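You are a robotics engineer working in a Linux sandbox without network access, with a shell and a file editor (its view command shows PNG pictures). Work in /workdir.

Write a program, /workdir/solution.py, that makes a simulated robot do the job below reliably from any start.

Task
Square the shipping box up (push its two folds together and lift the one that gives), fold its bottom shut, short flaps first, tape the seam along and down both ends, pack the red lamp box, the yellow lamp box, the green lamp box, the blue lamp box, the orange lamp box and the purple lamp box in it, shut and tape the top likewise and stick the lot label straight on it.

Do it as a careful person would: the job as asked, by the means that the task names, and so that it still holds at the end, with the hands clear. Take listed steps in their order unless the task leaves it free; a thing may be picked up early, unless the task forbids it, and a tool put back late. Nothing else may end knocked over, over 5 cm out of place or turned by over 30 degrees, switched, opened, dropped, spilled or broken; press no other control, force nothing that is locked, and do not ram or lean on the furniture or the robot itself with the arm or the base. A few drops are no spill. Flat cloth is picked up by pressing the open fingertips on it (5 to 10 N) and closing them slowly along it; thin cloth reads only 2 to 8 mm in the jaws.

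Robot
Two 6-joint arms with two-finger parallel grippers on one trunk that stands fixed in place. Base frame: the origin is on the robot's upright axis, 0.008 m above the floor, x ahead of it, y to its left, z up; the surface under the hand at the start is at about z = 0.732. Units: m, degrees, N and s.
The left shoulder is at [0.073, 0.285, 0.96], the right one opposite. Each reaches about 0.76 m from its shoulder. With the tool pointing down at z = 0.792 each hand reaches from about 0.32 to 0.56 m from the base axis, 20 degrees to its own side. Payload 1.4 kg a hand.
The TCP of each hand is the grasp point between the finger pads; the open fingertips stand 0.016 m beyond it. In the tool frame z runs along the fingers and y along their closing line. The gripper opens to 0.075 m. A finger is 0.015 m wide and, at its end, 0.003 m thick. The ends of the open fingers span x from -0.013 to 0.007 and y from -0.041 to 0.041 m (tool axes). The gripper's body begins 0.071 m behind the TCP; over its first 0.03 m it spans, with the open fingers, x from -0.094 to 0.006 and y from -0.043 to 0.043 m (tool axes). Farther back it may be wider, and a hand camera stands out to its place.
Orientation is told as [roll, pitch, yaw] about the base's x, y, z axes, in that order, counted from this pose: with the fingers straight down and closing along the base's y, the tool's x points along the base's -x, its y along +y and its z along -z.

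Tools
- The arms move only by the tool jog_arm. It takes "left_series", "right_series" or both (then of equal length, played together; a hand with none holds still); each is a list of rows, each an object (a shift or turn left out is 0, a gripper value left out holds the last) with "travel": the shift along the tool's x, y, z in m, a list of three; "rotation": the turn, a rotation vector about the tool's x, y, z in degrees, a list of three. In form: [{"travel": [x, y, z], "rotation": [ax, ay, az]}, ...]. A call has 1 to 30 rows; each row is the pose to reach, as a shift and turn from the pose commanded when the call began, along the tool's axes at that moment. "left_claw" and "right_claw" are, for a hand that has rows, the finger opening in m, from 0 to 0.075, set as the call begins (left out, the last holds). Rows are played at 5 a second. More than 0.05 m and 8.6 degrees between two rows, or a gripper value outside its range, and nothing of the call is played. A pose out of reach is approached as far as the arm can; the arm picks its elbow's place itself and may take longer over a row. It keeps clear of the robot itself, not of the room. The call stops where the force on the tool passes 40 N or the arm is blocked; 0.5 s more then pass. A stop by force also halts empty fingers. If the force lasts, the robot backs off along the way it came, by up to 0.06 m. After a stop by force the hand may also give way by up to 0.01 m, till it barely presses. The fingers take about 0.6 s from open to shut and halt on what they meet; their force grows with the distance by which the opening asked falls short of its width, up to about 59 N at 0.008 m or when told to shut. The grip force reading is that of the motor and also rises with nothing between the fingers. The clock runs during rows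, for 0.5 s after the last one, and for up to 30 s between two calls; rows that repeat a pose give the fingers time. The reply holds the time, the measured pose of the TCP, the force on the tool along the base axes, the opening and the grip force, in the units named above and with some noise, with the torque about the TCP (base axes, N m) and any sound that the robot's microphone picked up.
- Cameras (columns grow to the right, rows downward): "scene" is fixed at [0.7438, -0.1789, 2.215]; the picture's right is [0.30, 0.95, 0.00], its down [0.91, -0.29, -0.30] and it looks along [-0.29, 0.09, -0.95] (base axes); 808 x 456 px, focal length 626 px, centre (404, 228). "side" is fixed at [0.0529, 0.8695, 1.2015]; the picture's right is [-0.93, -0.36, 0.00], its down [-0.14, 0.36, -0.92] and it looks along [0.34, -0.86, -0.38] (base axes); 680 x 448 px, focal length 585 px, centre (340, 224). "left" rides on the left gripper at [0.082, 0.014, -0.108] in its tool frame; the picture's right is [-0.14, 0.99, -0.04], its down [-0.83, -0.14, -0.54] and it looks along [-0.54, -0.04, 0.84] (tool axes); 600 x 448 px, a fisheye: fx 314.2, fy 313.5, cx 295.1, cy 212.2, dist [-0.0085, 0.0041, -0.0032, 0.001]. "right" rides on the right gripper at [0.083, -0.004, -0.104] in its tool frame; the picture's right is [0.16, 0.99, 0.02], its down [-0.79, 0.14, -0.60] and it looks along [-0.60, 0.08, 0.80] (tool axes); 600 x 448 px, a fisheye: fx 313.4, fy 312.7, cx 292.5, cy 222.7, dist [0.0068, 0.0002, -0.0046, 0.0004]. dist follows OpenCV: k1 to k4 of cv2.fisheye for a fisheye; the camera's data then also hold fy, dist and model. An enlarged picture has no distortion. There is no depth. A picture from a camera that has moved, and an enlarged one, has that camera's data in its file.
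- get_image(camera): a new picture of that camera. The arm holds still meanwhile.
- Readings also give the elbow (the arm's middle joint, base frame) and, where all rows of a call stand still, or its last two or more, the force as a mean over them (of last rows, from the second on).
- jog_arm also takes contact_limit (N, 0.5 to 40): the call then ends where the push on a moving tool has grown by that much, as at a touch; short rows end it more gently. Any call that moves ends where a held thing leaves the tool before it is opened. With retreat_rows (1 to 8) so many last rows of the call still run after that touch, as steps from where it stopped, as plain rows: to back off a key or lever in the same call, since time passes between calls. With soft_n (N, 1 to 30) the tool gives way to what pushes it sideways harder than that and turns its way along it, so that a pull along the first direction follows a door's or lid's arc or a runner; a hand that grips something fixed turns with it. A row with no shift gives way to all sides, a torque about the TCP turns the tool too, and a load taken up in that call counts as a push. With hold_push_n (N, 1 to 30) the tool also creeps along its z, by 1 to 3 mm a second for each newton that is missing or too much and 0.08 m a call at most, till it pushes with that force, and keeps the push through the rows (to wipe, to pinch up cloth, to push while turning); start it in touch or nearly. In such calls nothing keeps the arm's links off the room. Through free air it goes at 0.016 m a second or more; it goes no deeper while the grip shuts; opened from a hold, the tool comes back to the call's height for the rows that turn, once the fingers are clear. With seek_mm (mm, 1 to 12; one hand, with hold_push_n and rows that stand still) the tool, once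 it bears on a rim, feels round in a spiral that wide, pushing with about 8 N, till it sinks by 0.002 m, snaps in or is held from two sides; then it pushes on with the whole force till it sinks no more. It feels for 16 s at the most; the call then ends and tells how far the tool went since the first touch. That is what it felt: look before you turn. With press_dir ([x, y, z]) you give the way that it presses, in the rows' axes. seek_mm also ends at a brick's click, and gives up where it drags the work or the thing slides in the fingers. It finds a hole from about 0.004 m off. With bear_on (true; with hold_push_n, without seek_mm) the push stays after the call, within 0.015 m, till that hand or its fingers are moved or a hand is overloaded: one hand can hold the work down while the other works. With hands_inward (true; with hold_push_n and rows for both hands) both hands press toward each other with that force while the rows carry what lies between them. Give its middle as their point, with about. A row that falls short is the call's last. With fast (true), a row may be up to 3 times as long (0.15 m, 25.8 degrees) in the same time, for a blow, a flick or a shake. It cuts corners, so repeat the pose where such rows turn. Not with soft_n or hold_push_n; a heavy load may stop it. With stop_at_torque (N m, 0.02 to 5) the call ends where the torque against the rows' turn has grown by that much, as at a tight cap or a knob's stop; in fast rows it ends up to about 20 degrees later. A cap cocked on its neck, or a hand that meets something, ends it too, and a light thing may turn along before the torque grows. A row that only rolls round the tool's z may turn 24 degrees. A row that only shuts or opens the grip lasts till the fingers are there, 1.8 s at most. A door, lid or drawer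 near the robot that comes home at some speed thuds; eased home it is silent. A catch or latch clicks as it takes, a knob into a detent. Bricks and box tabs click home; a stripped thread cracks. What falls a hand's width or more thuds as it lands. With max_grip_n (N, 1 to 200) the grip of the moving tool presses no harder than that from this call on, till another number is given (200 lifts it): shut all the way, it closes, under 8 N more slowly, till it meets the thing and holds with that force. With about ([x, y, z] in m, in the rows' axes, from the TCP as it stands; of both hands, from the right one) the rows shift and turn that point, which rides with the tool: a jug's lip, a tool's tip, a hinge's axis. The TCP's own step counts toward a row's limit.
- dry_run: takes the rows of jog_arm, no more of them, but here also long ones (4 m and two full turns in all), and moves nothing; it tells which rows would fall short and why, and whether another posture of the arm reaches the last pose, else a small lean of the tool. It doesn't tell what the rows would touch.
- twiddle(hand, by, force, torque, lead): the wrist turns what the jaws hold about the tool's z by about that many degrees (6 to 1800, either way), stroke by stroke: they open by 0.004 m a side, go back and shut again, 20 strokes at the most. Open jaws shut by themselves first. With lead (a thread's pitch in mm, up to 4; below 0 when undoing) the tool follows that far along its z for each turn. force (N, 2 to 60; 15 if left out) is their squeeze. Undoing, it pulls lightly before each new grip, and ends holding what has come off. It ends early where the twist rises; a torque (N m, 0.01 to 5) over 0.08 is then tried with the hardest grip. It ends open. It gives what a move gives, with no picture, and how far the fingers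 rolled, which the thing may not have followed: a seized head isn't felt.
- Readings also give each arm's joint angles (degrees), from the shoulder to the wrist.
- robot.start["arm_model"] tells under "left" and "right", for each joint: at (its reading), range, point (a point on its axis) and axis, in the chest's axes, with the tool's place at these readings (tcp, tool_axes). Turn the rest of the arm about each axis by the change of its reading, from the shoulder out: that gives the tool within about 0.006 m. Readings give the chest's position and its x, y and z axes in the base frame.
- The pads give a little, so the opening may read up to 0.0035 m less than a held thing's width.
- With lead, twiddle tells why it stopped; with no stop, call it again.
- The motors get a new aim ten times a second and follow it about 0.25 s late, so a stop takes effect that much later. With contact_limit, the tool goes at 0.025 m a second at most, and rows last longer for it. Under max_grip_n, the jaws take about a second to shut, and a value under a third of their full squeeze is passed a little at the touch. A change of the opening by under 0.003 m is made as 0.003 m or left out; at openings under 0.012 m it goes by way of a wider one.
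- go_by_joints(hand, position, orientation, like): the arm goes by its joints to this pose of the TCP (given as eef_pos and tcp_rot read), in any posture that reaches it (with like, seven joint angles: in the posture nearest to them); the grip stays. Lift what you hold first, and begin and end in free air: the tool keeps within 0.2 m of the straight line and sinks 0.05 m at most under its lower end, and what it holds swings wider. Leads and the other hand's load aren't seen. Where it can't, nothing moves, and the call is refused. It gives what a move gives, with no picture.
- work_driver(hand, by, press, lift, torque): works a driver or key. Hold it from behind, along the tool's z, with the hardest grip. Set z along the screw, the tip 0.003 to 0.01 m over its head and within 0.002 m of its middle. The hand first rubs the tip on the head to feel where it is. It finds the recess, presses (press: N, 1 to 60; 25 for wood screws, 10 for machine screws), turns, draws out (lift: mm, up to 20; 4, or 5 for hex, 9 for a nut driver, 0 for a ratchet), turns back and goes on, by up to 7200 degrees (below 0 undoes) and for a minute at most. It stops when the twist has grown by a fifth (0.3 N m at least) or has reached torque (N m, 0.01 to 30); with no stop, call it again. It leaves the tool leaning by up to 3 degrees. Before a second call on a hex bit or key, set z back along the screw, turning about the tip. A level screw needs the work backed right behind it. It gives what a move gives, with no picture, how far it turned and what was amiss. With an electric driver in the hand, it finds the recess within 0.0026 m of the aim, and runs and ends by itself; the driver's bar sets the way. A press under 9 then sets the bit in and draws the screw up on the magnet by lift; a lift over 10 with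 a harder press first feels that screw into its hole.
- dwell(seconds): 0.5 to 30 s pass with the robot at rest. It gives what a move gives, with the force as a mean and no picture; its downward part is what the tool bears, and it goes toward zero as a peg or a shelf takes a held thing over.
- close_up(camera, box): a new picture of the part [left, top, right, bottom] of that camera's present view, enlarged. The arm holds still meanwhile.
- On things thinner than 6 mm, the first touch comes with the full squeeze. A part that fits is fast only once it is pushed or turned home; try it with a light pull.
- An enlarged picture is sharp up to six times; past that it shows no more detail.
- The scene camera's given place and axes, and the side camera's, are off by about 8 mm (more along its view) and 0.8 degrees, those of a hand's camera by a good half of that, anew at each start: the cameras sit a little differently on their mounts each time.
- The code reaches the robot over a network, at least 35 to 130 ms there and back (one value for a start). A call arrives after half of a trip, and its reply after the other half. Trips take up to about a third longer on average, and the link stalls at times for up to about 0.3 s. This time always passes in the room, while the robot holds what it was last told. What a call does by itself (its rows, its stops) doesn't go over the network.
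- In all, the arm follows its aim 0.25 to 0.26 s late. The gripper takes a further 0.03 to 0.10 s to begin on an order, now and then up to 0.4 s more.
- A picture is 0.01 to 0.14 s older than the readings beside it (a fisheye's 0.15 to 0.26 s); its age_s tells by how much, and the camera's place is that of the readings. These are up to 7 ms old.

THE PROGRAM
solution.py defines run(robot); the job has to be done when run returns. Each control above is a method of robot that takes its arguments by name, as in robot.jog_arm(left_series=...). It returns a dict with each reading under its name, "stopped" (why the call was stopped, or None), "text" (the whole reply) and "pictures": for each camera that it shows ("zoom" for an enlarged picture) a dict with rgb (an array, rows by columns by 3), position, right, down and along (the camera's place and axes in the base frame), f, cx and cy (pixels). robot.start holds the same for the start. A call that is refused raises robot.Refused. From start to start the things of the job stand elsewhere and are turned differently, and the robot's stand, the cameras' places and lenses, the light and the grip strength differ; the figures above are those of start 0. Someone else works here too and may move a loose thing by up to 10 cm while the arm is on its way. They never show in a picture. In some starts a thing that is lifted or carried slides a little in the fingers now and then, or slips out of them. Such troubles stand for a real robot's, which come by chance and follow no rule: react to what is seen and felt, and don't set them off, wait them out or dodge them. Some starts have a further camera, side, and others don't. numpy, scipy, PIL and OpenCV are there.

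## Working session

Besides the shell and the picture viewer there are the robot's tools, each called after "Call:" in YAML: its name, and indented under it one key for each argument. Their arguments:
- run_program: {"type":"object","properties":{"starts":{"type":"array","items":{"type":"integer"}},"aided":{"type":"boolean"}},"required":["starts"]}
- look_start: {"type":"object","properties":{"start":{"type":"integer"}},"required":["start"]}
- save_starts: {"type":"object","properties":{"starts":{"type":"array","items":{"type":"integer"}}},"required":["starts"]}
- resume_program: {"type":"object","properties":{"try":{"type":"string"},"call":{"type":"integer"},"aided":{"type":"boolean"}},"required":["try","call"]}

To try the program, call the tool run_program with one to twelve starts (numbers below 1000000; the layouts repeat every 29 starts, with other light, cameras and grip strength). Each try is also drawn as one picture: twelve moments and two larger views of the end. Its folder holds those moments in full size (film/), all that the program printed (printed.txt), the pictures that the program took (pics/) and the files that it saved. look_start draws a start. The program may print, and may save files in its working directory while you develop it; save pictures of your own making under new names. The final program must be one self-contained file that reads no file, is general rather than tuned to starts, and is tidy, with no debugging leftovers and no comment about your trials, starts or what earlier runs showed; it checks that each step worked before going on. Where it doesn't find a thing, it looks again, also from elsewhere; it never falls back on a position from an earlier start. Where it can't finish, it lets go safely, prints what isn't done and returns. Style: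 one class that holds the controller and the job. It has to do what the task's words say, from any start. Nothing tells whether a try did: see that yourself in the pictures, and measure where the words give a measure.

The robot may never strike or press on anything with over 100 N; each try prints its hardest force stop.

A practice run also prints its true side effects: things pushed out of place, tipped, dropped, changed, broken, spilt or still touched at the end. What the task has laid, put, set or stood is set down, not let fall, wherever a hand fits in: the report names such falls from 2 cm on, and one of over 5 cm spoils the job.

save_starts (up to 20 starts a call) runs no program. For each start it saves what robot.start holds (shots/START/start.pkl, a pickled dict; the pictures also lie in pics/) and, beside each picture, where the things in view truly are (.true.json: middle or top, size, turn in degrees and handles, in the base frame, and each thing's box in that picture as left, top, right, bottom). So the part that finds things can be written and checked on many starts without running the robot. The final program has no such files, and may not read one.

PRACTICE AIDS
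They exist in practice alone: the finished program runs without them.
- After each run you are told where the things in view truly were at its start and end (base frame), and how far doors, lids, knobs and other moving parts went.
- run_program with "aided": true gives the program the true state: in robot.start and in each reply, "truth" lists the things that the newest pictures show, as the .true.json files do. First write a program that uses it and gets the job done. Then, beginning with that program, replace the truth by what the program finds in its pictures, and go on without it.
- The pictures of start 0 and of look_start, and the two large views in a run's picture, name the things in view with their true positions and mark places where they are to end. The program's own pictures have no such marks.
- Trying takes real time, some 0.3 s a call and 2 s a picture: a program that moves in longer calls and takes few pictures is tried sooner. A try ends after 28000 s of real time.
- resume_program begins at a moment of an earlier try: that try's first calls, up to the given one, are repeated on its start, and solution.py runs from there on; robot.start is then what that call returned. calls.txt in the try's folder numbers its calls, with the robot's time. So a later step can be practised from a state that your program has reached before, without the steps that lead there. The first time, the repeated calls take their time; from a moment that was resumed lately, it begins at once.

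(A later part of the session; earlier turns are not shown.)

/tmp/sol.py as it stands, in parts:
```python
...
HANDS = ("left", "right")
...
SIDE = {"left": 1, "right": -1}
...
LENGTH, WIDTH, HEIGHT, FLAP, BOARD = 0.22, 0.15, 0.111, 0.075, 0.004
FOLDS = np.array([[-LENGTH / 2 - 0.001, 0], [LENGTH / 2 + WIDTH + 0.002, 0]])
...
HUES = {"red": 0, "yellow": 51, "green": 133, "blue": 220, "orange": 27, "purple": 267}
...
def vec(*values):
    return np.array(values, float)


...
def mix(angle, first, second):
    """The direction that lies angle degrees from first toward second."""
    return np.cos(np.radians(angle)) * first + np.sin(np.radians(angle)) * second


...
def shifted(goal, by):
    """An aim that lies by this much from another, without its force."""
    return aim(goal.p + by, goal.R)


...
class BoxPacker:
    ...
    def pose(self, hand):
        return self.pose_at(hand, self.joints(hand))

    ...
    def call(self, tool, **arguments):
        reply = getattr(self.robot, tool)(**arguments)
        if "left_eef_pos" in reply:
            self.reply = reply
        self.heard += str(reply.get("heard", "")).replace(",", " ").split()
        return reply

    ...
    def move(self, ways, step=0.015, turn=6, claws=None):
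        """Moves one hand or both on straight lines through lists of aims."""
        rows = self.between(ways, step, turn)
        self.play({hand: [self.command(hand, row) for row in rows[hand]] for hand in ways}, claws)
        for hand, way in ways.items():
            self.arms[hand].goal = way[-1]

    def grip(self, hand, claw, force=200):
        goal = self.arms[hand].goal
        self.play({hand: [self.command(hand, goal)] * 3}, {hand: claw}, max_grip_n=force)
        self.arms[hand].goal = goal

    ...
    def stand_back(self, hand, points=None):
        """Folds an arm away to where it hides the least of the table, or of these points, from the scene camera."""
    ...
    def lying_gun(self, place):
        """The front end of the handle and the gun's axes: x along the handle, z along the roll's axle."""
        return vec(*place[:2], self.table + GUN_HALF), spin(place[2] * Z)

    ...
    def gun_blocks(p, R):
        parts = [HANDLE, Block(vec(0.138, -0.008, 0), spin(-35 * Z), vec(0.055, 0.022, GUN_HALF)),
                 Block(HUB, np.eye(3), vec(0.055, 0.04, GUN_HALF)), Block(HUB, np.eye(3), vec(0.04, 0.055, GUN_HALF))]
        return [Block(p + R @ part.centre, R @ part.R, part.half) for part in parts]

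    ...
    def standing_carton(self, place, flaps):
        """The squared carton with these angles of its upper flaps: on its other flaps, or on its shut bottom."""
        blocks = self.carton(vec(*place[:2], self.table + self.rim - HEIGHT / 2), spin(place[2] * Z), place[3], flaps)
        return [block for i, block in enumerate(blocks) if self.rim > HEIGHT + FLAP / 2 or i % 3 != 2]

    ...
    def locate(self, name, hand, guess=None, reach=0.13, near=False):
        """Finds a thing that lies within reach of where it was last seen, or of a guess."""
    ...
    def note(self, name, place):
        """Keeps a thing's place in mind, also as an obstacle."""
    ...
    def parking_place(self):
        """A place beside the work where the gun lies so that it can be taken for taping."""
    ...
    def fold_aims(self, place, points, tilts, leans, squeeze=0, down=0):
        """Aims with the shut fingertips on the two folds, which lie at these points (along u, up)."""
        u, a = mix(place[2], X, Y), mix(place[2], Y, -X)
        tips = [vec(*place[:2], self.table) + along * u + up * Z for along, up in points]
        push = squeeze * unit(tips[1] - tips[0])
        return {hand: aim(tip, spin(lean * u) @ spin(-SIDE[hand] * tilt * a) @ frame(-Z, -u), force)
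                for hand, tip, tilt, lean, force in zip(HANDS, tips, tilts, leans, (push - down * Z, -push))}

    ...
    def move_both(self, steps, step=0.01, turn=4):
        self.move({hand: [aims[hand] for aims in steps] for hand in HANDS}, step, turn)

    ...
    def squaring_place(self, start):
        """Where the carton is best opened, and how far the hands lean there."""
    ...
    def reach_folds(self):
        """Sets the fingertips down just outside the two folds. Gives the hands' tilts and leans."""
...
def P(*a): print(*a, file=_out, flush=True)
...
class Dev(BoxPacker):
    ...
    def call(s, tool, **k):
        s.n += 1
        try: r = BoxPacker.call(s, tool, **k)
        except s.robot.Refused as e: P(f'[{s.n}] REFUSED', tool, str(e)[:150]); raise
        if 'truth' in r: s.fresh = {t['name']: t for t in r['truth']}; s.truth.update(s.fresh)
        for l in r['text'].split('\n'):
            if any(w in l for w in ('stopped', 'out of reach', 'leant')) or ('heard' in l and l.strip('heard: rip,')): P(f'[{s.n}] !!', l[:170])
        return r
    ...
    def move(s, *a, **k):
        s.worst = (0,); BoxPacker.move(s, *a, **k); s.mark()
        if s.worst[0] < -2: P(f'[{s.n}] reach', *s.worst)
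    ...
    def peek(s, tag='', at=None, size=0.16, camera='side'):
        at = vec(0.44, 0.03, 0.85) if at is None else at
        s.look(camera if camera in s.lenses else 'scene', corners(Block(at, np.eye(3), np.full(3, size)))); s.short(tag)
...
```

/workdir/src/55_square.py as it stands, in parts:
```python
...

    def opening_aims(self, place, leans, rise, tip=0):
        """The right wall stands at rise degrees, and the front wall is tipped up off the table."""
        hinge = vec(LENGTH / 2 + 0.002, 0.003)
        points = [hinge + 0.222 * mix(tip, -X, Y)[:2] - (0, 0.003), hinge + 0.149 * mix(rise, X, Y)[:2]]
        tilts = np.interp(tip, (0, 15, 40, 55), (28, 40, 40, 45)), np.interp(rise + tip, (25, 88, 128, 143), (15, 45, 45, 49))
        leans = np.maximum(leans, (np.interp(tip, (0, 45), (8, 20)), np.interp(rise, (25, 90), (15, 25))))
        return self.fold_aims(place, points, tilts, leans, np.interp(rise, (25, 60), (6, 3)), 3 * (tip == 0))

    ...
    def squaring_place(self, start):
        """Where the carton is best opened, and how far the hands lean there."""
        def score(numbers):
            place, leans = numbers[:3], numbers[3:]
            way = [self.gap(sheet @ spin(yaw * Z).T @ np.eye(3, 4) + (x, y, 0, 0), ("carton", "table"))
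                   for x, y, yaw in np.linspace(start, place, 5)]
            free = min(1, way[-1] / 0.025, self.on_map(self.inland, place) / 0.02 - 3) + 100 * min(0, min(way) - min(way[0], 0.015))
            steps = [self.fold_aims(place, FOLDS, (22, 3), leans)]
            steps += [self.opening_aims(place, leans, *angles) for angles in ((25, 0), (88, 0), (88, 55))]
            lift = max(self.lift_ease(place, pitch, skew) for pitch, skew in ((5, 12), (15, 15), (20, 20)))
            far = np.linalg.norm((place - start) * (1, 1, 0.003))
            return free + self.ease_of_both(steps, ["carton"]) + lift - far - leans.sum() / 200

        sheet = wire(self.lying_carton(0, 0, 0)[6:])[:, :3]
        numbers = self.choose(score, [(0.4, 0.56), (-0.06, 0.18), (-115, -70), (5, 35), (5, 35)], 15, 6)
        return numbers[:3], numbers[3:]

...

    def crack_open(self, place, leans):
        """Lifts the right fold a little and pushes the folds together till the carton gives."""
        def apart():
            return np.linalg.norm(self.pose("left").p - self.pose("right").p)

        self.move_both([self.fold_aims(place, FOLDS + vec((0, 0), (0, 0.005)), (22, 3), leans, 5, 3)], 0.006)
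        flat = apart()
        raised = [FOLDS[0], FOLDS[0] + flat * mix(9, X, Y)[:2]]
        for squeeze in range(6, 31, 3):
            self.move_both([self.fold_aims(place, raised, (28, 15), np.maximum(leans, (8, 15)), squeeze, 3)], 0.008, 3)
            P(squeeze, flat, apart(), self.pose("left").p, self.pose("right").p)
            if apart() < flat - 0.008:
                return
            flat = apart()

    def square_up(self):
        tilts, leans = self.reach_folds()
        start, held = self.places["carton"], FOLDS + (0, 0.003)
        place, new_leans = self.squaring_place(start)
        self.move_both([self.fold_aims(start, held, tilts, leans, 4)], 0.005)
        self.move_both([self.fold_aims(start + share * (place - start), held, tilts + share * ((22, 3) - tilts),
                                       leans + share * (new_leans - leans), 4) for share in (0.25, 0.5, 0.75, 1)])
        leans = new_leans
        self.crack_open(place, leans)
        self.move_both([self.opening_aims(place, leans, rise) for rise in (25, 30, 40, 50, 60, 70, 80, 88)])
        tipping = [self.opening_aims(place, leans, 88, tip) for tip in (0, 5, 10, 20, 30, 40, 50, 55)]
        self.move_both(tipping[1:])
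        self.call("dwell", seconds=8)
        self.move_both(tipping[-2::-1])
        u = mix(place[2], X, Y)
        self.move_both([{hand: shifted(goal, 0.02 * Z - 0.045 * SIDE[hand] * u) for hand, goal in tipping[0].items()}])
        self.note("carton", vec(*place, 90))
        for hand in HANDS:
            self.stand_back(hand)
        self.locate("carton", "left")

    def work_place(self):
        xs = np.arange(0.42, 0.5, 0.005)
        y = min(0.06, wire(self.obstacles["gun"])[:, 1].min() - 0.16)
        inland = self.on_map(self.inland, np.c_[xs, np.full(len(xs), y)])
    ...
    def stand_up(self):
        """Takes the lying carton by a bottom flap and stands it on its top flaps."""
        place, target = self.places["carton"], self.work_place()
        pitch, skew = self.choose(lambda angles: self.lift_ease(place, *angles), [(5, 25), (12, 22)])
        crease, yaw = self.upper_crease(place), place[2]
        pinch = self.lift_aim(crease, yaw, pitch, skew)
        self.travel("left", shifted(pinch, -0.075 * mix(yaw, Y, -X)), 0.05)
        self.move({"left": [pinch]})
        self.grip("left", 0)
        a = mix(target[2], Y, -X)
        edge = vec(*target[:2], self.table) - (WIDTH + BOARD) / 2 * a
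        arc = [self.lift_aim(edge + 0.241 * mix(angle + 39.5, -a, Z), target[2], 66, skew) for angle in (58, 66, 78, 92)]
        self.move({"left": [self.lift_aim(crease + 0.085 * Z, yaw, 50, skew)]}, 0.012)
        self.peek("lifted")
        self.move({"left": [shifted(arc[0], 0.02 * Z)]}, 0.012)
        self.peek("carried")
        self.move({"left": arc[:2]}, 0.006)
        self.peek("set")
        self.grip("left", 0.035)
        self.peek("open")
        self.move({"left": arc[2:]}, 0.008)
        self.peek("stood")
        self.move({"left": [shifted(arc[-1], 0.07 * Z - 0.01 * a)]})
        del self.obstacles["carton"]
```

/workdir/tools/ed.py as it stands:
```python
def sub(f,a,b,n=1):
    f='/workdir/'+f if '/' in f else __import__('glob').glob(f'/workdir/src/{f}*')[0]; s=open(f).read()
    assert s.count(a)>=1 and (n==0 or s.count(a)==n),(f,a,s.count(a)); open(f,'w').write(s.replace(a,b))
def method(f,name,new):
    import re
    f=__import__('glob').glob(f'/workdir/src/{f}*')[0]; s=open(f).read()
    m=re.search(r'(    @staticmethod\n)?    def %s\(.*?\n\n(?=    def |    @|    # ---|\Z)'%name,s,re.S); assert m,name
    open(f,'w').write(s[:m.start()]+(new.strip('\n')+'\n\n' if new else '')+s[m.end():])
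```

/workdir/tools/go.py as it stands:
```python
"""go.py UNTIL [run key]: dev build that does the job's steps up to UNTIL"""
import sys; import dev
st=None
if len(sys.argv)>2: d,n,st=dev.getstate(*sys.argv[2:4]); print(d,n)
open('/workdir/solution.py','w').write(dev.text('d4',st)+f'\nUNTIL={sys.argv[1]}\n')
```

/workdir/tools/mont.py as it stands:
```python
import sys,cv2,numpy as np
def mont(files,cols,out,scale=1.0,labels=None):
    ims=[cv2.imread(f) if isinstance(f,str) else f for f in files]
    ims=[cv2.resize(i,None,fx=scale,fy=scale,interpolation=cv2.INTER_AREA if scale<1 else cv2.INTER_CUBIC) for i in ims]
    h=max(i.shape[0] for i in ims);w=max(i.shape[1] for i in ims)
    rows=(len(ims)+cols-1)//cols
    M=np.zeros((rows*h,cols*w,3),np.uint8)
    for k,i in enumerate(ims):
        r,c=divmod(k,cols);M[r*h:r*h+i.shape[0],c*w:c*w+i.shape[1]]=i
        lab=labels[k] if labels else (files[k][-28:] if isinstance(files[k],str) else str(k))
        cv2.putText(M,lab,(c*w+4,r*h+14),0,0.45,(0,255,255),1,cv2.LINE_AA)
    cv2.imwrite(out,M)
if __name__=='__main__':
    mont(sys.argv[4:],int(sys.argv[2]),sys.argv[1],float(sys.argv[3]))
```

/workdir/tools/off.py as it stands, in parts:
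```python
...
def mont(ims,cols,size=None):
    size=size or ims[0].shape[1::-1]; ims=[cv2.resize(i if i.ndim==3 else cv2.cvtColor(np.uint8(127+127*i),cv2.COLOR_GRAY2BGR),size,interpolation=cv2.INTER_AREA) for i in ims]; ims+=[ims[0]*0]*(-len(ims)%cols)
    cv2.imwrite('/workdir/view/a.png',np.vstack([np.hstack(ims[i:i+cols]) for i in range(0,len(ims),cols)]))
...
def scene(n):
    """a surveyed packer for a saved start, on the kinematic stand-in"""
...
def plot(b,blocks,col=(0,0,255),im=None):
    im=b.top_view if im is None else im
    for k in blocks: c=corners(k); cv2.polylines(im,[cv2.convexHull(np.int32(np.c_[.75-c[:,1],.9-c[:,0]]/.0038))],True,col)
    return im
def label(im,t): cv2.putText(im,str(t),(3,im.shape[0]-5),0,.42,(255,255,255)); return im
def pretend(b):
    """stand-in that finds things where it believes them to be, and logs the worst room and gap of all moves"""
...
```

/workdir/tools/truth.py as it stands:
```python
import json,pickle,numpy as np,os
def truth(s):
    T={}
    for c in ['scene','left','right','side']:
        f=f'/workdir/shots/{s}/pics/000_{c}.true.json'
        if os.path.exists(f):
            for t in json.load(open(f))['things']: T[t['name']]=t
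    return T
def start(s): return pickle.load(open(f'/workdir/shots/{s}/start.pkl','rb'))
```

```bash
cd /workdir && cat > /tmp/e.py <<'E'
from ed import *
method('55','opening_aims','''
    def opening_aims(self, place, leans, rise, tip):
        """The right wall has risen off the table by rise degrees, and the front wall by tip."""
        hinge = vec(LENGTH / 2 + 0.002, 0.002)
        points = [hinge + 0.222 * mix(tip, -X, Y)[:2], hinge + 0.15 * mix(rise, X, Y)[:2]]
        tilts = np.interp(tip, (0, 15, 55), (28, 40, 45)), np.interp(rise, (28, 56, 90), (15, 38, 46))
        leans = np.maximum(leans, (np.interp(tip, (0, 45), (8, 20)), np.interp(rise, (28, 90), (10, 25))))
        return self.fold_aims(place, points, tilts, leans, np.interp(rise + tip, (30, 70), (6, 3)))
''')
sub('55','((25, 0), (88, 0), (88, 55))','((28, 0), (32, 15), (56, 34), (90, 53), (90, 0))')
sub('55','(5, 35), (5, 35)], 15, 6)','(8, 30), (8, 30)], 15, 6)')
method('55','crack_open','''
    def touch_right_fold(self, place, leans, height):
        """Sets the right fingertips against the fold's edge at a height that is measured up from the table."""
        def aims(out, up, squeeze=0):
            return self.fold_aims(place, FOLDS + vec((0, 0), (out, up)), (28, 15), leans, squeeze, 3)

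        self.move_both([aims(0.008, 0.003), aims(0.008, -0.005)], 0.005)
        wanted = self.pose("right").p[2] + height - 0.0016 - 0.0065 * np.sin(np.radians(leans[1]))
        up = wanted - self.table
        for _ in range(4):
            self.move_both([aims(0.008, up), aims(-0.001, up), aims(0, up, 5)], 0.004)
            miss = wanted - self.pose("right").p[2]
            P("fold", wanted - self.table, miss)
            if abs(miss) < 0.0012:
                break
            up += miss

    def crack_open(self, place, leans):
        """Lifts the right fold a little and pushes the folds together till the carton gives."""
        def apart():
            return np.linalg.norm(self.pose("left").p - self.pose("right").p)

        for height in (0.01, 0.0115, 0.0085):
            self.touch_right_fold(place, leans, height)
            lying, flat = {hand: arm.goal for hand, arm in self.arms.items()}, apart()
            raised = [FOLDS[0], FOLDS[0] + flat * mix(12, X, Y)[:2]]
            for squeeze in range(5, 30, 3):
                self.move_both([self.fold_aims(place, raised, (28, 15), leans, squeeze, 3 + squeeze / 8)] * 2, 0.008, 3)
                P(squeeze, round(flat - apart(), 4))
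                if apart() < flat - 0.005 - 0.0007 * squeeze:
                    return
            self.move_both([self.fold_aims(place, raised, (28, 15), leans, 5, 3), lying], 0.008, 3)
        raise RuntimeError("the carton doesn't give")
''')
method('55','square_up','''
    def square_up(self):
        tilts, leans = self.reach_folds()
        start, held = self.places["carton"], FOLDS + vec((0, 0), (0, 0.003))
        place, new_leans = self.squaring_place(start)
        self.move_both([self.fold_aims(start, held + vec((-out, 0), (out, 0)), tilts, leans, squeeze, 2)
                        for out, squeeze in ((0.011, 0), (-0.001, 0), (0, 4))], 0.005)
        self.move_both([self.fold_aims(start + share * (place - start), held, tilts + share * ((22, 3) - tilts),
                                       leans + share * (new_leans - leans), 4, 1.5) for share in (0.25, 0.5, 0.75, 1)])
        leans = new_leans
        self.crack_open(place, leans)
        self.move_both([self.opening_aims(place, leans, *angles)
                        for angles in ((30, 0), (32, 15), (42, 27), (56, 34), (75, 40), (90, 45), (90, 53))])
        self.call("dwell", seconds=8)
        self.peek("over")
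        back = [self.opening_aims(place, leans, 90, tip) for tip in (45, 30, 20, 10, 0)]
        u = mix(place[2], X, Y)
        self.move_both(back + [{hand: shifted(goal, 0.02 * Z - 0.045 * SIDE[hand] * u) for hand, goal in back[-1].items()}])
        self.note("carton", vec(*place, 90))
        for hand in HANDS:
            self.stand_back(hand)
        self.peek("squared")
        P(place, self.locate("carton", "left"))
''')
E
./py /tmp/e.py; ./py tools/go.py 4 078_start0 s2
```

```text
/workdir/runs/078_start0 87
```

Call:
resume_program:
  try: "078_start0"
  call: 87
  aided: true

```text
start 0: the program ran to its end; ended at 231 s after 37 calls; force stops 0; side effects: none; picture: runs/081_start0/film.png
truly, at the start (base frame, m): shipping box middle [0.376, 0.024, 0.733], turned -95.0 degrees; red lamp box middle [0.451, -0.425, 0.774], turned 109.0 degrees; shipping box inside top [0.327, 0.028, 0.81], turned -95.0 degrees; yellow lamp box middle [0.371, -0.567, 0.774], turned -118.0 degrees; green lamp box middle [0.291, -0.366, 0.774], turned -100.0 degrees; blue lamp box middle [0.374, -0.293, 0.774], turned -75.0 degrees; orange lamp box middle [0.566, -0.272, 0.774], turned 73.0 degrees; purple lamp box middle [0.455, -0.336, 0.774], turned -155.0 degrees; lot label middle [0.386, 0.468, 0.806], turned -91.0 degrees; shipping box front bottom flap middle [0.283, 0.032, 0.733], turned to 0.0 degrees (shut 90.0, open 0.0); shipping box left bottom flap middle [0.289, 0.066, 0.74], turned to 0.0 degrees (shut 90.0, open 0.0); shipping box back bottom flap middle [0.271, -0.118, 0.742], turned to 0.0 degrees (shut 90.0, open 0.0); shipping box left wall middle [0.379, 0.059, 0.74], turned to 2.0 degrees (shut 90.0, open 0.0); shipping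 box back wall middle [0.364, -0.125, 0.742], turned to 178.0 degrees (shut 90.0, open 0.0); shipping box right bottom flap middle [0.272, -0.153, 0.736], turned to -0.0 degrees (shut 90.0, open 0.0); shipping box right wall middle [0.361, -0.16, 0.736], turned to 2.0 degrees (shut 90.0, open 0.0)
truly, at the end (base frame, m): shipping box middle [0.324, 0.039, 0.863], turned -73.0 degrees; red lamp box middle [0.451, -0.425, 0.774], turned 109.0 degrees; shipping box inside top [0.397, 0.062, 0.913], turned -73.0 degrees; yellow lamp box middle [0.371, -0.567, 0.774], turned -118.0 degrees; green lamp box middle [0.291, -0.366, 0.774], turned -100.0 degrees; blue lamp box middle [0.374, -0.293, 0.774], turned -75.0 degrees; orange lamp box middle [0.566, -0.272, 0.774], turned 73.0 degrees; purple lamp box middle [0.455, -0.336, 0.774], turned -155.0 degrees; lot label middle [0.386, 0.468, 0.806], turned -91.0 degrees; shipping box back bottom flap middle [0.473, 0.071, 0.957], turned to 1.1 degrees (shut 90.0, open 0.0); shipping box left bottom flap middle [0.367, 0.162, 0.953], turned to -0.0 degrees (shut 90.0, open 0.0); shipping box right bottom flap middle [0.431, -0.052, 0.953], turned to -0.0 degrees (shut 90.0, open 0.0); shipping box back wall middle [0.474, 0.071, 0.863], turned to 95.1 degrees (shut 90.0, open 0.0); shipping box front bottom flap middle [0.324, 0.039, 0.957], turned to 0.1 degrees (shut 90.0, open 0.0); shipping box left wall middle [0.367, 0.162, 0.863], turned to 84.9 degrees (shut 90.0, open 0.0); shipping box right wall middle [0.432, -0.052, 0.863], turned to 84.9 degrees (shut 90.0, open 0.0)
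truly, parts that move: shipping box front bottom flap turns from 90 (shut) to 0 (open) degrees: 0 at the start, 0 to 0.1 on the way, 0.1 at the end; shipping box left bottom flap turns from 90 (shut) to 0 (open) degrees: 0 at the start, 0 to 0 on the way, -0 at the end; shipping box back bottom flap turns from 90 (shut) to 0 (open) degrees: 0 at the start, -10.4 to 4.4 on the way, 1.1 at the end; shipping box left wall turns from 90 (shut) to 0 (open) degrees: 2 at the start, 2 to 135 on the way, 84.9 at the end; shipping box back wall turns from 90 (shut) to 0 (open) degrees: 178 at the start, 45 to 178 on the way, 95.1 at the end; shipping box right bottom flap turns from 90 (shut) to 0 (open) degrees: -0 at the start, -0 to -0 on the way, -0 at the end; shipping box right wall turns from 90 (shut) to 0 (open) degrees: 2 at the start, 2 to 135 on the way, 84.9 at the end; shipping box back top flap turns from 90 (shut) to 0 (open) degrees: 0 at the start, 0 to 0 on the way, -0 at the end
```

```bash
cd /workdir && cut -c1-150 runs/081*/out.txt; ./py tools/mont.py view/a.png 4 0.5 $(ls runs/081_start0/pics/*zoom.png | tail -8)
```

```text
fold 0.009697840688530301 0.0023581425003585954
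fold 0.009697840688530301 0.0007501753251236698
5 -0.0003
8 0.0012
11 0.0029
14 0.0049
17 0.016
20 0.0195
  [105] over T: [0.408, 0.031, 0.814] -87.0 48 in [0.361, -0.028, 0.866] th [135.0, 135.0] bt=0 lb=0 lt=0 rb=0
  [109] squared T: [0.406, 0.054, 0.733] -89.0 0 in [0.356, 0.053, 0.81] th [91.6, 91.6] bb=0 lb=0 rb=0
[  0.4061   0.0637 -86.7836] [  0.4029   0.0716 -90.022   84.6637]
== [110] t=206.5 s3
   done: square the box up cpu 10
  [115] lifted T: [0.283, 0.051, 0.821] -90.0 44 in [0.3, 0.051, 0.91] th [89.8, 90.2] bb=-3 fb=0 lb=0 rb=0
  [117] carried T: [0.268, 0.012, 0.862] -72.0 63 in [0.311, 0.025, 0.941] th [90.2, 89.8] bb=-2 fb=0 lb=0 rb=0
  [119] set T: [0.28, 0.023, 0.855] -72.0 70 in [0.333, 0.04, 0.928] th [95.0, 85.0] bb=4 fb=0 lb=0 rb=0
  [121] open T: [0.287, 0.025, 0.857] -72.0 73 in [0.343, 0.044, 0.927] th [95.0, 85.0] bb=1 fb=0 lb=0 rb=0
  [123] stood T: [0.323, 0.039, 0.863] -73.0 90 in [0.397, 0.061, 0.913] th [95.1, 84.9] bb=1 fb=0 lb=0 rb=0
== [124] t=231.1 s4
   done: stand it on its head cpu 1
== [124] t=231.1 end
```

View /workdir/view/a.png

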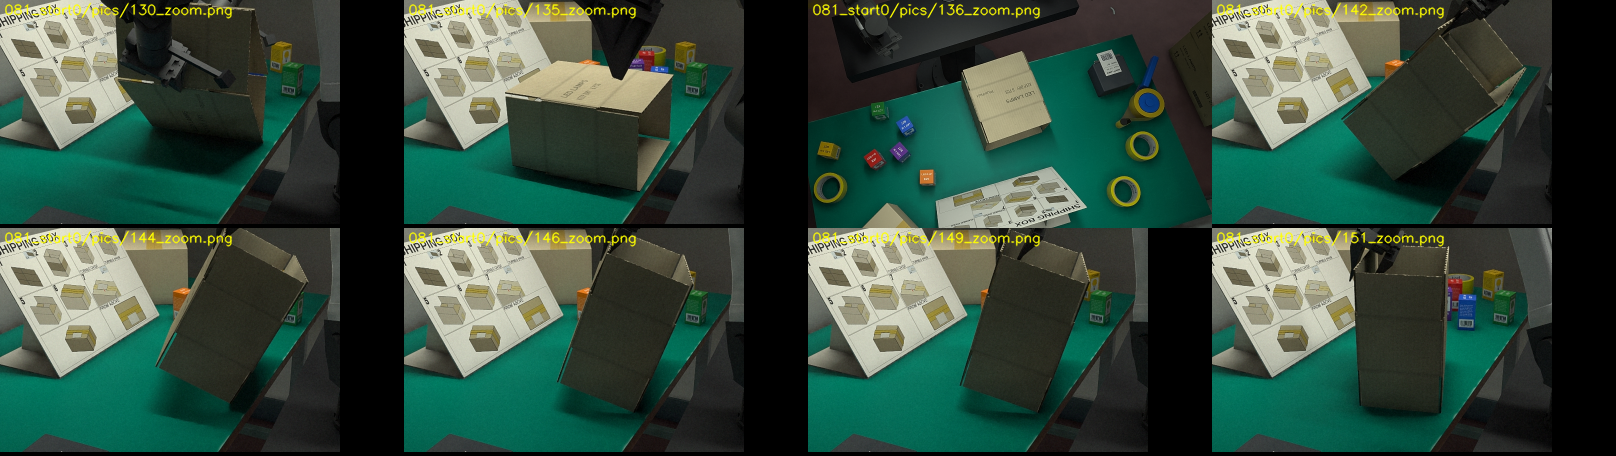

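```bash
cd /workdir; cat > /tmp/e.py <<'E'
from ed import *
sub('55','flat - 0.005 - 0.0007 * squeeze','flat - 0.002 - 0.0007 * squeeze')
sub('55','(58, 66, 78, 92)','(63, 72, 82, 92)')
sub('55','''        self.peek("lifted")
''','')
sub('55','''        self.peek("carried")
        self.move({"left": arc[:2]}, 0.006)
        self.peek("set")
        self.grip("left", 0.035)
        self.peek("open")
        self.move({"left": arc[2:]}, 0.008)
        self.peek("stood")
''','''        self.peek("carried")
        self.move({"left": arc[:1]}, 0.004)
        self.peek("set")
        self.grip("left", 0.035)
        self.move({"left": arc[1:]}, 0.008)
''')
sub('55','''        del self.obstacles["carton"]
''','''        del self.obstacles["carton"]
        self.rim = 0.1875
        self.obstacles["box"] = self.standing_carton(target, (0, 0, 0, 0))
        self.stand_back("left")
        P(target)
        self.peek("stood", vec(*target[:2], self.table + 0.13), 0.2, "scene")
''')
E
./py /tmp/e.py; ./py tools/go.py 4
```

```text
(no output)
```

Call:
run_program:
  starts: [8,5,6,23]
  aided: true

```text
start 8: the program ran to its end; ended at 229 s after 121 calls; force stops 0; side effects: none; picture: runs/082_start8/film.png
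truly, at the start (base frame, m): shipping box middle [0.373, 0.03, 0.749], turned -80.0 degrees; red lamp box middle [0.353, -0.513, 0.789], turned -118.0 degrees; shipping box inside top [0.325, 0.021, 0.826], turned -80.0 degrees; yellow lamp box middle [0.393, -0.33, 0.789], turned 113.0 degrees; green lamp box middle [0.431, -0.46, 0.789], turned 86.0 degrees; blue lamp box middle [0.522, -0.24, 0.789], turned 10.0 degrees; orange lamp box middle [0.321, -0.31, 0.789], turned -175.0 degrees; purple lamp box middle [0.564, -0.349, 0.789], turned 174.0 degrees; lot label middle [0.443, 0.488, 0.822], turned -97.0 degrees; shipping box left bottom flap middle [0.279, 0.049, 0.755], turned to 0.0 degrees (shut 90.0, open 0.0); shipping box front bottom flap middle [0.281, 0.014, 0.749], turned to 0.0 degrees (shut 90.0, open 0.0); shipping box left wall middle [0.368, 0.064, 0.755], turned to 2.0 degrees (shut 90.0, open 0.0); shipping box back bottom flap middle [0.306, -0.134, 0.758], turned to 0.0 degrees (shut 90.0, open 0.0); shipping box back wall middle [0.399, -0.118, 0.758], turned to 178.0 degrees (shut 90.0, open 0.0); shipping box left top flap middle [0.456, 0.08, 0.755], turned to 0.0 degrees (shut 90.0, open 0.0); shipping box front top flap middle [0.466, 0.046, 0.749], turned to 0.0 degrees (shut 90.0, open 0.0)
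truly, at the end (base frame, m): shipping box middle [0.326, 0.042, 0.879], turned -73.0 degrees; red lamp box middle [0.353, -0.513, 0.789], turned -118.0 degrees; shipping box inside top [0.399, 0.065, 0.928], turned -73.0 degrees; yellow lamp box middle [0.393, -0.33, 0.789], turned 113.0 degrees; green lamp box middle [0.431, -0.46, 0.789], turned 86.0 degrees; blue lamp box middle [0.526, -0.248, 0.789], turned 13.0 degrees; orange lamp box middle [0.321, -0.31, 0.789], turned -175.0 degrees; purple lamp box middle [0.564, -0.349, 0.789], turned 174.0 degrees; lot label middle [0.443, 0.488, 0.822], turned -97.0 degrees; shipping box left bottom flap middle [0.368, 0.167, 0.969], turned to -0.0 degrees (shut 90.0, open 0.0); shipping box left wall middle [0.368, 0.167, 0.879], turned to 86.3 degrees (shut 90.0, open 0.0); blue tape gun middle [0.35, 0.428, 0.776], turned 118.0 degrees; shipping box right bottom flap middle [0.433, -0.047, 0.969], turned to -0.0 degrees (shut 90.0, open 0.0); shipping box front bottom flap middle [0.326, 0.042, 0.973], turned to 0.4 degrees (shut 90.0, open 0.0); shipping box left top flap middle [0.368, 0.167, 0.789], turned to 0.0 degrees (shut 90.0, open 0.0); shipping box right wall middle [0.433, -0.047, 0.879], turned to 86.3 degrees (shut 90.0, open 0.0)
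truly, parts that move: shipping box left bottom flap turns from 90 (shut) to 0 (open) degrees: 0 at the start, 0 to 0 on the way, -0 at the end; shipping box front bottom flap turns from 90 (shut) to 0 (open) degrees: 0 at the start, 0 to 0.4 on the way, 0.4 at the end; shipping box left wall turns from 90 (shut) to 0 (open) degrees: 2 at the start, 2 to 135 on the way, 86.3 at the end; shipping box back bottom flap turns from 90 (shut) to 0 (open) degrees: 0 at the start, -7.2 to 0.7 on the way, 0.7 at the end; shipping box back wall turns from 90 (shut) to 0 (open) degrees: 178 at the start, 45 to 178 on the way, 93.7 at the end; shipping box left top flap turns from 90 (shut) to 0 (open) degrees: 0 at the start, 0 to 0 on the way, 0 at the end; shipping box front top flap turns from 90 (shut) to 0 (open) degrees: 0 at the start, 0 to 0.1 on the way, 0.1 at the end; shipping box back top flap turns from 90 (shut) to 0 (open) degrees: 0 at the start, 0 to 0 on the way, 0 at the end

start 5: the program ran to its end; ended at 240 s after 123 calls; force stops 0; side effects: none; picture: runs/082_start5/film.png
truly, at the start (base frame, m): shipping box middle [0.518, -0.016, 0.752], turned -78.0 degrees; red lamp box middle [0.575, -0.354, 0.792], turned 81.0 degrees; shipping box inside top [0.47, -0.026, 0.828], turned -78.0 degrees; yellow lamp box middle [0.492, -0.336, 0.792], turned -145.0 degrees; green lamp box middle [0.386, -0.485, 0.792], turned -48.0 degrees; blue lamp box middle [0.397, -0.329, 0.792], turned -104.0 degrees; orange lamp box middle [0.488, -0.498, 0.792], turned -113.0 degrees; purple lamp box middle [0.401, -0.566, 0.792], turned -125.0 degrees; lot label middle [0.497, 0.397, 0.825], turned -123.0 degrees; label feeder middle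 [0.529, 0.377, 0.787], turned -123.0 degrees; blue tape gun middle [0.568, 0.17, 0.779], turned 55.0 degrees; shipping box left bottom flap middle [0.423, 0.0, 0.758], turned to 0.0 degrees (shut 90.0, open 0.0); shipping box left wall middle [0.511, 0.019, 0.758], turned to 2.0 degrees (shut 90.0, open 0.0); packing tape roll middle [0.52, -0.652, 0.772], turned 31.0 degrees; shipping box front bottom flap middle [0.426, -0.035, 0.752], turned to 0.0 degrees (shut 90.0, open 0.0)
truly, at the end (base frame, m): shipping box middle [0.359, 0.037, 0.881], turned -72.0 degrees; red lamp box middle [0.575, -0.354, 0.792], turned 81.0 degrees; shipping box inside top [0.432, 0.061, 0.931], turned -72.0 degrees; yellow lamp box middle [0.492, -0.336, 0.792], turned -145.0 degrees; green lamp box middle [0.386, -0.485, 0.792], turned -48.0 degrees; blue lamp box middle [0.397, -0.329, 0.792], turned -104.0 degrees; orange lamp box middle [0.488, -0.498, 0.792], turned -113.0 degrees; purple lamp box middle [0.401, -0.566, 0.792], turned -125.0 degrees; lot label middle [0.497, 0.397, 0.825], turned -123.0 degrees; shipping box left bottom flap middle [0.399, 0.163, 0.971], turned to 0.0 degrees (shut 90.0, open 0.0); shipping box left wall middle [0.399, 0.163, 0.881], turned to 86.5 degrees (shut 90.0, open 0.0); shipping box front bottom flap middle [0.36, 0.037, 0.975], turned to 0.2 degrees (shut 90.0, open 0.0); shipping box left top flap middle [0.399, 0.163, 0.791], turned to 0.0 degrees (shut 90.0, open 0.0); label feeder middle [0.529, 0.377, 0.787], turned -123.0 degrees; shipping box back bottom flap middle [0.507, 0.077, 0.975], turned to 0.9 degrees (shut 90.0, open 0.0)
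truly, parts that move: shipping box left bottom flap turns from 90 (shut) to 0 (open) degrees: 0 at the start, 0 to 0 on the way, 0 at the end; shipping box left wall turns from 90 (shut) to 0 (open) degrees: 2 at the start, 2 to 135 on the way, 86.5 at the end; shipping box front bottom flap turns from 90 (shut) to 0 (open) degrees: 0 at the start, 0 to 0.2 on the way, 0.2 at the end; shipping box left top flap turns from 90 (shut) to 0 (open) degrees: 0 at the start, 0 to 0 on the way, 0 at the end; shipping box front top flap turns from 90 (shut) to 0 (open) degrees: 0 at the start, 0 to 0 on the way, 0 at the end; shipping box back bottom flap turns from 90 (shut) to 0 (open) degrees: 0 at the start, -4 to 0.9 on the way, 0.9 at the end; shipping box back wall turns from 90 (shut) to 0 (open) degrees: 178 at the start, 45 to 178 on the way, 93.5 at the end; shipping box right bottom flap turns from 90 (shut) to 0 (open) degrees: -0 at the start, -0 to 0.1 on the way, 0.1 at the end

start 6: the program ran to its end; ended at 161 s after 93 calls; force stops 1, the hardest at 219 N; side effects: small carton back is still touched; picture: runs/082_start6/film.png
truly, at the start (base frame, m): red lamp box middle [0.498, -0.524, 0.777], turned 70.0 degrees; shipping box inside top [0.45, -0.009, 0.813], turned -81.0 degrees; yellow lamp box middle [0.495, -0.355, 0.777], turned -109.0 degrees; green lamp box middle [0.524, -0.287, 0.777], turned -173.0 degrees; blue lamp box middle [0.408, -0.385, 0.777], turned 87.0 degrees; orange lamp box middle [0.627, -0.336, 0.777], turned 89.0 degrees; purple lamp box middle [0.648, -0.413, 0.777], turned -55.0 degrees; lot label middle [0.488, 0.412, 0.809], turned -63.0 degrees; shipping box left bottom flap middle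 [0.404, 0.019, 0.743], turned to 0.0 degrees (shut 90.0, open 0.0); shipping box front bottom flap middle [0.406, -0.016, 0.736], turned to 0.0 degrees (shut 90.0, open 0.0); shipping box right bottom flap middle [0.44, -0.198, 0.739], turned to -0.0 degrees (shut 90.0, open 0.0); shipping box back bottom flap middle [0.43, -0.164, 0.745], turned to 0.0 degrees (shut 90.0, open 0.0); shipping box left wall middle [0.493, 0.034, 0.743], turned to 2.0 degrees (shut 90.0, open 0.0); shipping box back wall middle [0.523, -0.149, 0.745], turned to 178.0 degrees (shut 90.0, open 0.0); shipping box left top flap middle [0.581, 0.049, 0.743], turned to 0.0 degrees (shut 90.0, open 0.0); shipping box front top flap middle [0.591, 0.015, 0.736], turned to 0.0 degrees (shut 90.0, open 0.0)
truly, at the end (base frame, m): shipping box middle [0.501, -0.012, 0.74], turned -81.0 degrees; red lamp box middle [0.498, -0.524, 0.777], turned 70.0 degrees; shipping box inside top [0.452, -0.022, 0.817], turned -81.0 degrees; yellow lamp box middle [0.492, -0.361, 0.777], turned -107.0 degrees; green lamp box middle [0.514, -0.297, 0.762], turned -81.0 degrees; blue lamp box middle [0.408, -0.385, 0.777], turned 87.0 degrees; orange lamp box middle [0.627, -0.336, 0.777], turned 89.0 degrees; purple lamp box middle [0.648, -0.413, 0.777], turned -55.0 degrees; lot label middle [0.488, 0.412, 0.809], turned -63.0 degrees; shipping box back wall middle [0.523, -0.16, 0.744], turned to 178.0 degrees (shut 90.0, open 0.0); shipping box left wall middle [0.496, 0.023, 0.748], turned to 2.0 degrees (shut 90.0, open 0.0); shipping box right bottom flap middle [0.44, -0.208, 0.736], turned to 0.5 degrees (shut 90.0, open 0.0); shipping box back top flap middle [0.616, -0.146, 0.744], turned to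 -0.0 degrees (shut 90.0, open 0.0); shipping box left bottom flap middle [0.407, 0.009, 0.748], turned to -0.2 degrees (shut 90.0, open 0.0); shipping box left top flap middle [0.584, 0.036, 0.748], turned to 0.0 degrees (shut 90.0, open 0.0); shipping box back bottom flap middle [0.431, -0.174, 0.744], turned to -0.1 degrees (shut 90.0, open 0.0)
truly, parts that move: shipping box left bottom flap turns from 90 (shut) to 0 (open) degrees: 0 at the start, -0.2 to 0 on the way, -0.2 at the end; shipping box front bottom flap turns from 90 (shut) to 0 (open) degrees: 0 at the start, 0 to 0 on the way, 0 at the end; shipping box right bottom flap turns from 90 (shut) to 0 (open) degrees: -0 at the start, -0 to 0.5 on the way, 0.5 at the end; shipping box back bottom flap turns from 90 (shut) to 0 (open) degrees: 0 at the start, -0.1 to 0 on the way, -0.1 at the end; shipping box left wall turns from 90 (shut) to 0 (open) degrees: 2 at the start, 2 to 2 on the way, 2 at the end; shipping box back wall turns from 90 (shut) to 0 (open) degrees: 178 at the start, 178 to 178 on the way, 178 at the end; shipping box left top flap turns from 90 (shut) to 0 (open) degrees: 0 at the start, 0 to 0 on the way, 0 at the end; shipping box front top flap turns from 90 (shut) to 0 (open) degrees: 0 at the start, 0 to 0 on the way, 0 at the end

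start 23: the program ran to its end; ended at 301 s after 144 calls; force stops 0; side effects: none; picture: runs/082_start23/film.png
truly, at the start (base frame, m): shipping box middle [0.568, 0.148, 0.751], turned -121.0 degrees; red lamp box middle [0.73, -0.129, 0.792], turned -106.0 degrees; shipping box inside top [0.525, 0.174, 0.828], turned -121.0 degrees; yellow lamp box middle [0.415, -0.121, 0.792], turned -74.0 degrees; green lamp box middle [0.561, -0.339, 0.792], turned -98.0 degrees; blue lamp box middle [0.601, -0.173, 0.792], turned 29.0 degrees; orange lamp box middle [0.47, -0.193, 0.792], turned -64.0 degrees; purple lamp box middle [0.419, -0.292, 0.792], turned 19.0 degrees; lot label middle [0.531, 0.581, 0.824], turned -98.0 degrees; shipping box back bottom flap middle [0.41, 0.069, 0.76], turned to 0.0 degrees (shut 90.0, open 0.0); shipping box right bottom flap middle [0.395, 0.037, 0.754], turned to -0.0 degrees (shut 90.0, open 0.0); shipping box front bottom flap middle [0.487, 0.197, 0.751], turned to 0.0 degrees (shut 90.0, open 0.0); shipping box back wall middle [0.49, 0.02, 0.76], turned to 178.0 degrees (shut 90.0, open 0.0); shipping box right wall middle [0.471, -0.01, 0.754], turned to 2.0 degrees (shut 90.0, open 0.0); shipping box left bottom flap middle [0.509, 0.225, 0.758], turned to 0.0 degrees (shut 90.0, open 0.0); shipping box left wall middle [0.586, 0.178, 0.758], turned to 2.0 degrees (shut 90.0, open 0.0)
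truly, at the end (base frame, m): shipping box middle [0.559, 0.126, 0.751], turned -96.0 degrees; red lamp box middle [0.73, -0.129, 0.792], turned -106.0 degrees; shipping box inside top [0.51, 0.132, 0.828], turned -96.0 degrees; yellow lamp box middle [0.408, -0.142, 0.792], turned -85.0 degrees; green lamp box middle [0.561, -0.339, 0.792], turned -98.0 degrees; blue lamp box middle [0.602, -0.175, 0.792], turned 29.0 degrees; orange lamp box middle [0.47, -0.193, 0.792], turned -64.0 degrees; purple lamp box middle [0.419, -0.292, 0.792], turned 19.0 degrees; lot label middle [0.531, 0.581, 0.824], turned -98.0 degrees; shipping box left bottom flap middle [0.473, 0.171, 0.758], turned to 0.1 degrees (shut 90.0, open 0.0); shipping box front bottom flap middle [0.466, 0.136, 0.751], turned to 0.0 degrees (shut 90.0, open 0.0); shipping box back bottom flap middle [0.45, -0.013, 0.76], turned to 0.2 degrees (shut 90.0, open 0.0); shipping box right bottom flap middle [0.45, -0.048, 0.754], turned to 0.0 degrees (shut 90.0, open 0.0); shipping box left wall middle [0.563, 0.161, 0.758], turned to 2.0 degrees (shut 90.0, open 0.0); shipping box back wall middle [0.543, -0.023, 0.76], turned to 178.0 degrees (shut 90.0, open 0.0)
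truly, parts that move: shipping box back bottom flap turns from 90 (shut) to 0 (open) degrees: 0 at the start, 0 to 0.2 on the way, 0.2 at the end; shipping box right bottom flap turns from 90 (shut) to 0 (open) degrees: -0 at the start, -0 to -0 on the way, 0 at the end; shipping box front bottom flap turns from 90 (shut) to 0 (open) degrees: 0 at the start, 0 to 0 on the way, 0 at the end; shipping box back wall turns from 90 (shut) to 0 (open) degrees: 178 at the start, 178 to 178 on the way, 178 at the end; shipping box right wall turns from 90 (shut) to 0 (open) degrees: 2 at the start, 2 to 2 on the way, 2 at the end; shipping box left bottom flap turns from 90 (shut) to 0 (open) degrees: 0 at the start, 0 to 0.1 on the way, 0.1 at the end; shipping box left wall turns from 90 (shut) to 0 (open) degrees: 2 at the start, 2 to 2 on the way, 2 at the end; shipping box left top flap turns from 90 (shut) to 0 (open) degrees: 0 at the start, 0 to 0.1 on the way, 0.1 at the end
```

```bash
cd /workdir; for r in runs/082*; do echo $r; cut -c1-130 $r/out.txt | grep -v '^  File\|^    \|done:' | tr '\n' '|' | sed 's/|  \[/\n  [/g; s/|==/\n==/g'; echo; done
```

```text
runs/082_start23
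[17] reach (travel) -18.5 left [ 37.  49.  14.  93. 143. -52.]|[73] reach (travel) -77.5 right [ 42.  40.  14. 126.  92. -77.]|[76] reach (travel) -78.4 right [ 42.  40.  14. 127.  92. -77.]
== [76] t=128.9 s1
== [88] t=158.3 s2|[89] reach (travel) -15.4 left [ -2.  76.  13.  72.  59. -35.]|[92] reach -13.9 left [ -2.  77.  13.  70.  59. -35.]|fold 0.008640452003179755 -0.0020180783998994256|fold 0.008640452003179755 0.0004690468968796546|5 -0.0003|8 0.0824
  [102] over T: [0.559, 0.126, 0.751] -96.0 0 in [0.51, 0.132, 0.828] th [2.0, 178.0] bb=0 bt=0 fb=0 lb=0 lt=0
  [106] squared T: [0.559, 0.126, 0.751] -96.0 0 in [0.51, 0.132, 0.828] th [] lb=0|[123] reach (travel) -39.2 left [ -5.  63.  13. 106. 123. -83.]|[127] reach (travel) -13.7 left [ -5.  72.  13.  97. 123. -83.]|ABORT Traceback (most recent call last):|RuntimeError: the carton isn't to be seen|
== [144] t=300.5 end|
runs/082_start5
[39] reach (travel) -36.1 right [-11.  47.  14. 108.  84. -71.]|[48] reach (travel) -6.0 right [-22.   2. 107.  92.  50.  37.]|[51] reach (travel) -4.9 right [-22.   2. 108.  91.  50.  37.]
== [75] t=118.6 s1|[82] reach (travel) -17.1 left [ 29.  63.  14.  94. 134.  85.]
== [87] t=146.0 s2|[89] reach (travel) -12.7 right [ 3. 73. 14. 84. 90. -7.]|fold 0.008323435344195329 0.0020465072396990136|fold 0.008323435344195329 0.0012637261468225747|fold 0.008323435344195329 0.0014070885845546277|fold 0.008323435344195329 -0.0018817941238986613|[99] reach -12.3 right [ 1. 76. 14. 83. 72. -8.]|5 -0.0003|[100] reach -12.3 right [ 1. 76. 14. 83. 72. -8.]|8 0.0021|[101] reach -12.3 right [ 1. 76. 14. 83. 72. -8.]|11 0.0053|[102] reach -12.3 right [ 1. 76. 14. 83. 72. -8.]|14 0.0175
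  [105] over T: [0.532, -0.026, 0.839] -82.0 53 in [0.491, -0.093, 0.885] th [135.0, 135.0] lb=0 lt=0 rb=0 rt=0
  [109] squared T: [0.529, -0.009, 0.752] -83.0 0 in [0.48, -0.015, 0.828] th [] lb=0|[  0.5196   0.001  -79.1242] [  0.5297  -0.0006 -83.7815  87.6611]
== [110] t=212.7 s3
  [116] carried T: [0.312, 0.018, 0.879] -72.0 64 in [0.357, 0.031, 0.957] th [89.8, 90.2] bb=-2 fb=0 lb=0 rb=0
  [118] set T: [0.311, 0.021, 0.869] -71.0 65 in [0.357, 0.036, 0.946] th [92.6, 87.4] bb=0 fb=0 lb=0 rb=0|[  0.45   0.06 -72.    90.  ]
  [123] stood T: [0.359, 0.037, 0.881] -72.0 90 in [0.432, 0.061, 0.931] th [86.5] bb=0 fb=0 lb=0 lt=0
== [123] t=240.0 s4
== [123] t=240.0 end|
runs/082_start6
[14] reach (travel) -59.8 left [ 34.  53.  14. 115. 106. -55.]
== [75] t=115.6 s1
== [87] t=140.4 s2|[89] reach (travel) -15.2 right [  4.  75.  14.  90.  88. -10.]|[91] reach -13.6 right [  4.  77.  14.  89.  88. -10.]|[92] !! stopped in row 5 (right hand): the force on the tool passed its limit at 219 N (the readings are from after the stop); the|ABORT ^^^^^^^^^^^^^|RuntimeError: a move was cut short: stopped in row 5 (right hand): the force on the tool passed its limit at 219 N (the readings a|
== [93] t=161.3 end|
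runs/082_start8
== [75] t=111.8 s1
== [87] t=144.2 s2|fold 0.00658850189540261 0.002079661392894505|fold 0.00658850189540261 -0.0005086934264589837|5 -0.0003|8 0.0015|11 0.0038|14 0.0167
  [103] over T: [0.398, 0.04, 0.83] -86.0 48 in [0.353, -0.02, 0.881] th [135.0, 135.0] bt=0 lb=0 lt=0 rb=0
  [107] squared T: [0.408, 0.064, 0.749] -93.0 0 in [0.359, 0.066, 0.826] th [91.6, 91.6] bb=0 lb=0 rb=0|[  0.4044   0.075  -87.3164] [  0.4112   0.0748 -93.073   87.571 ]
== [108] t=202.6 s3
  [114] carried T: [0.282, 0.022, 0.885] -72.0 63 in [0.327, 0.034, 0.964] th [90.3, 89.7] bb=-2 bt=0 fb=0 lb=0 rb=0
  [116] set T: [0.282, 0.023, 0.868] -72.0 64 in [0.328, 0.036, 0.945] th [92.2, 87.8] bb=-1 bt=0 fb=0 lb=0 rb=0|[  0.42   0.06 -72.    90.  ]
  [121] stood T: [0.326, 0.042, 0.879] -73.0 90 in [0.399, 0.065, 0.928] th [86.3, 86.3] fb=0 lb=0 lt=0 rb=0
== [121] t=229.3 s4
== [121] t=229.3 end|
```

```bash
cd /workdir; cat > /tmp/c18.py <<'E'
from off import *
ims=[]
for n in map(int,sys.argv[1:]):
    b=pretend(scene(n)); p=b.parking_place(); im=plot(b,b.gun_blocks(*b.lying_gun(p)))
    for k in HUES: plot(b,b.obstacles.get(k,[]),(255,255,255))
    plot(b,b.obstacles['feeder'],(255,255,255)); ims.append(label(im,f'{n} {p.round(2)}'))
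mont(ims,3,(474,253))
E
./py /tmp/c18.py 5 6 14 23 26 11 12 16 25
```

```text
(no output)
```

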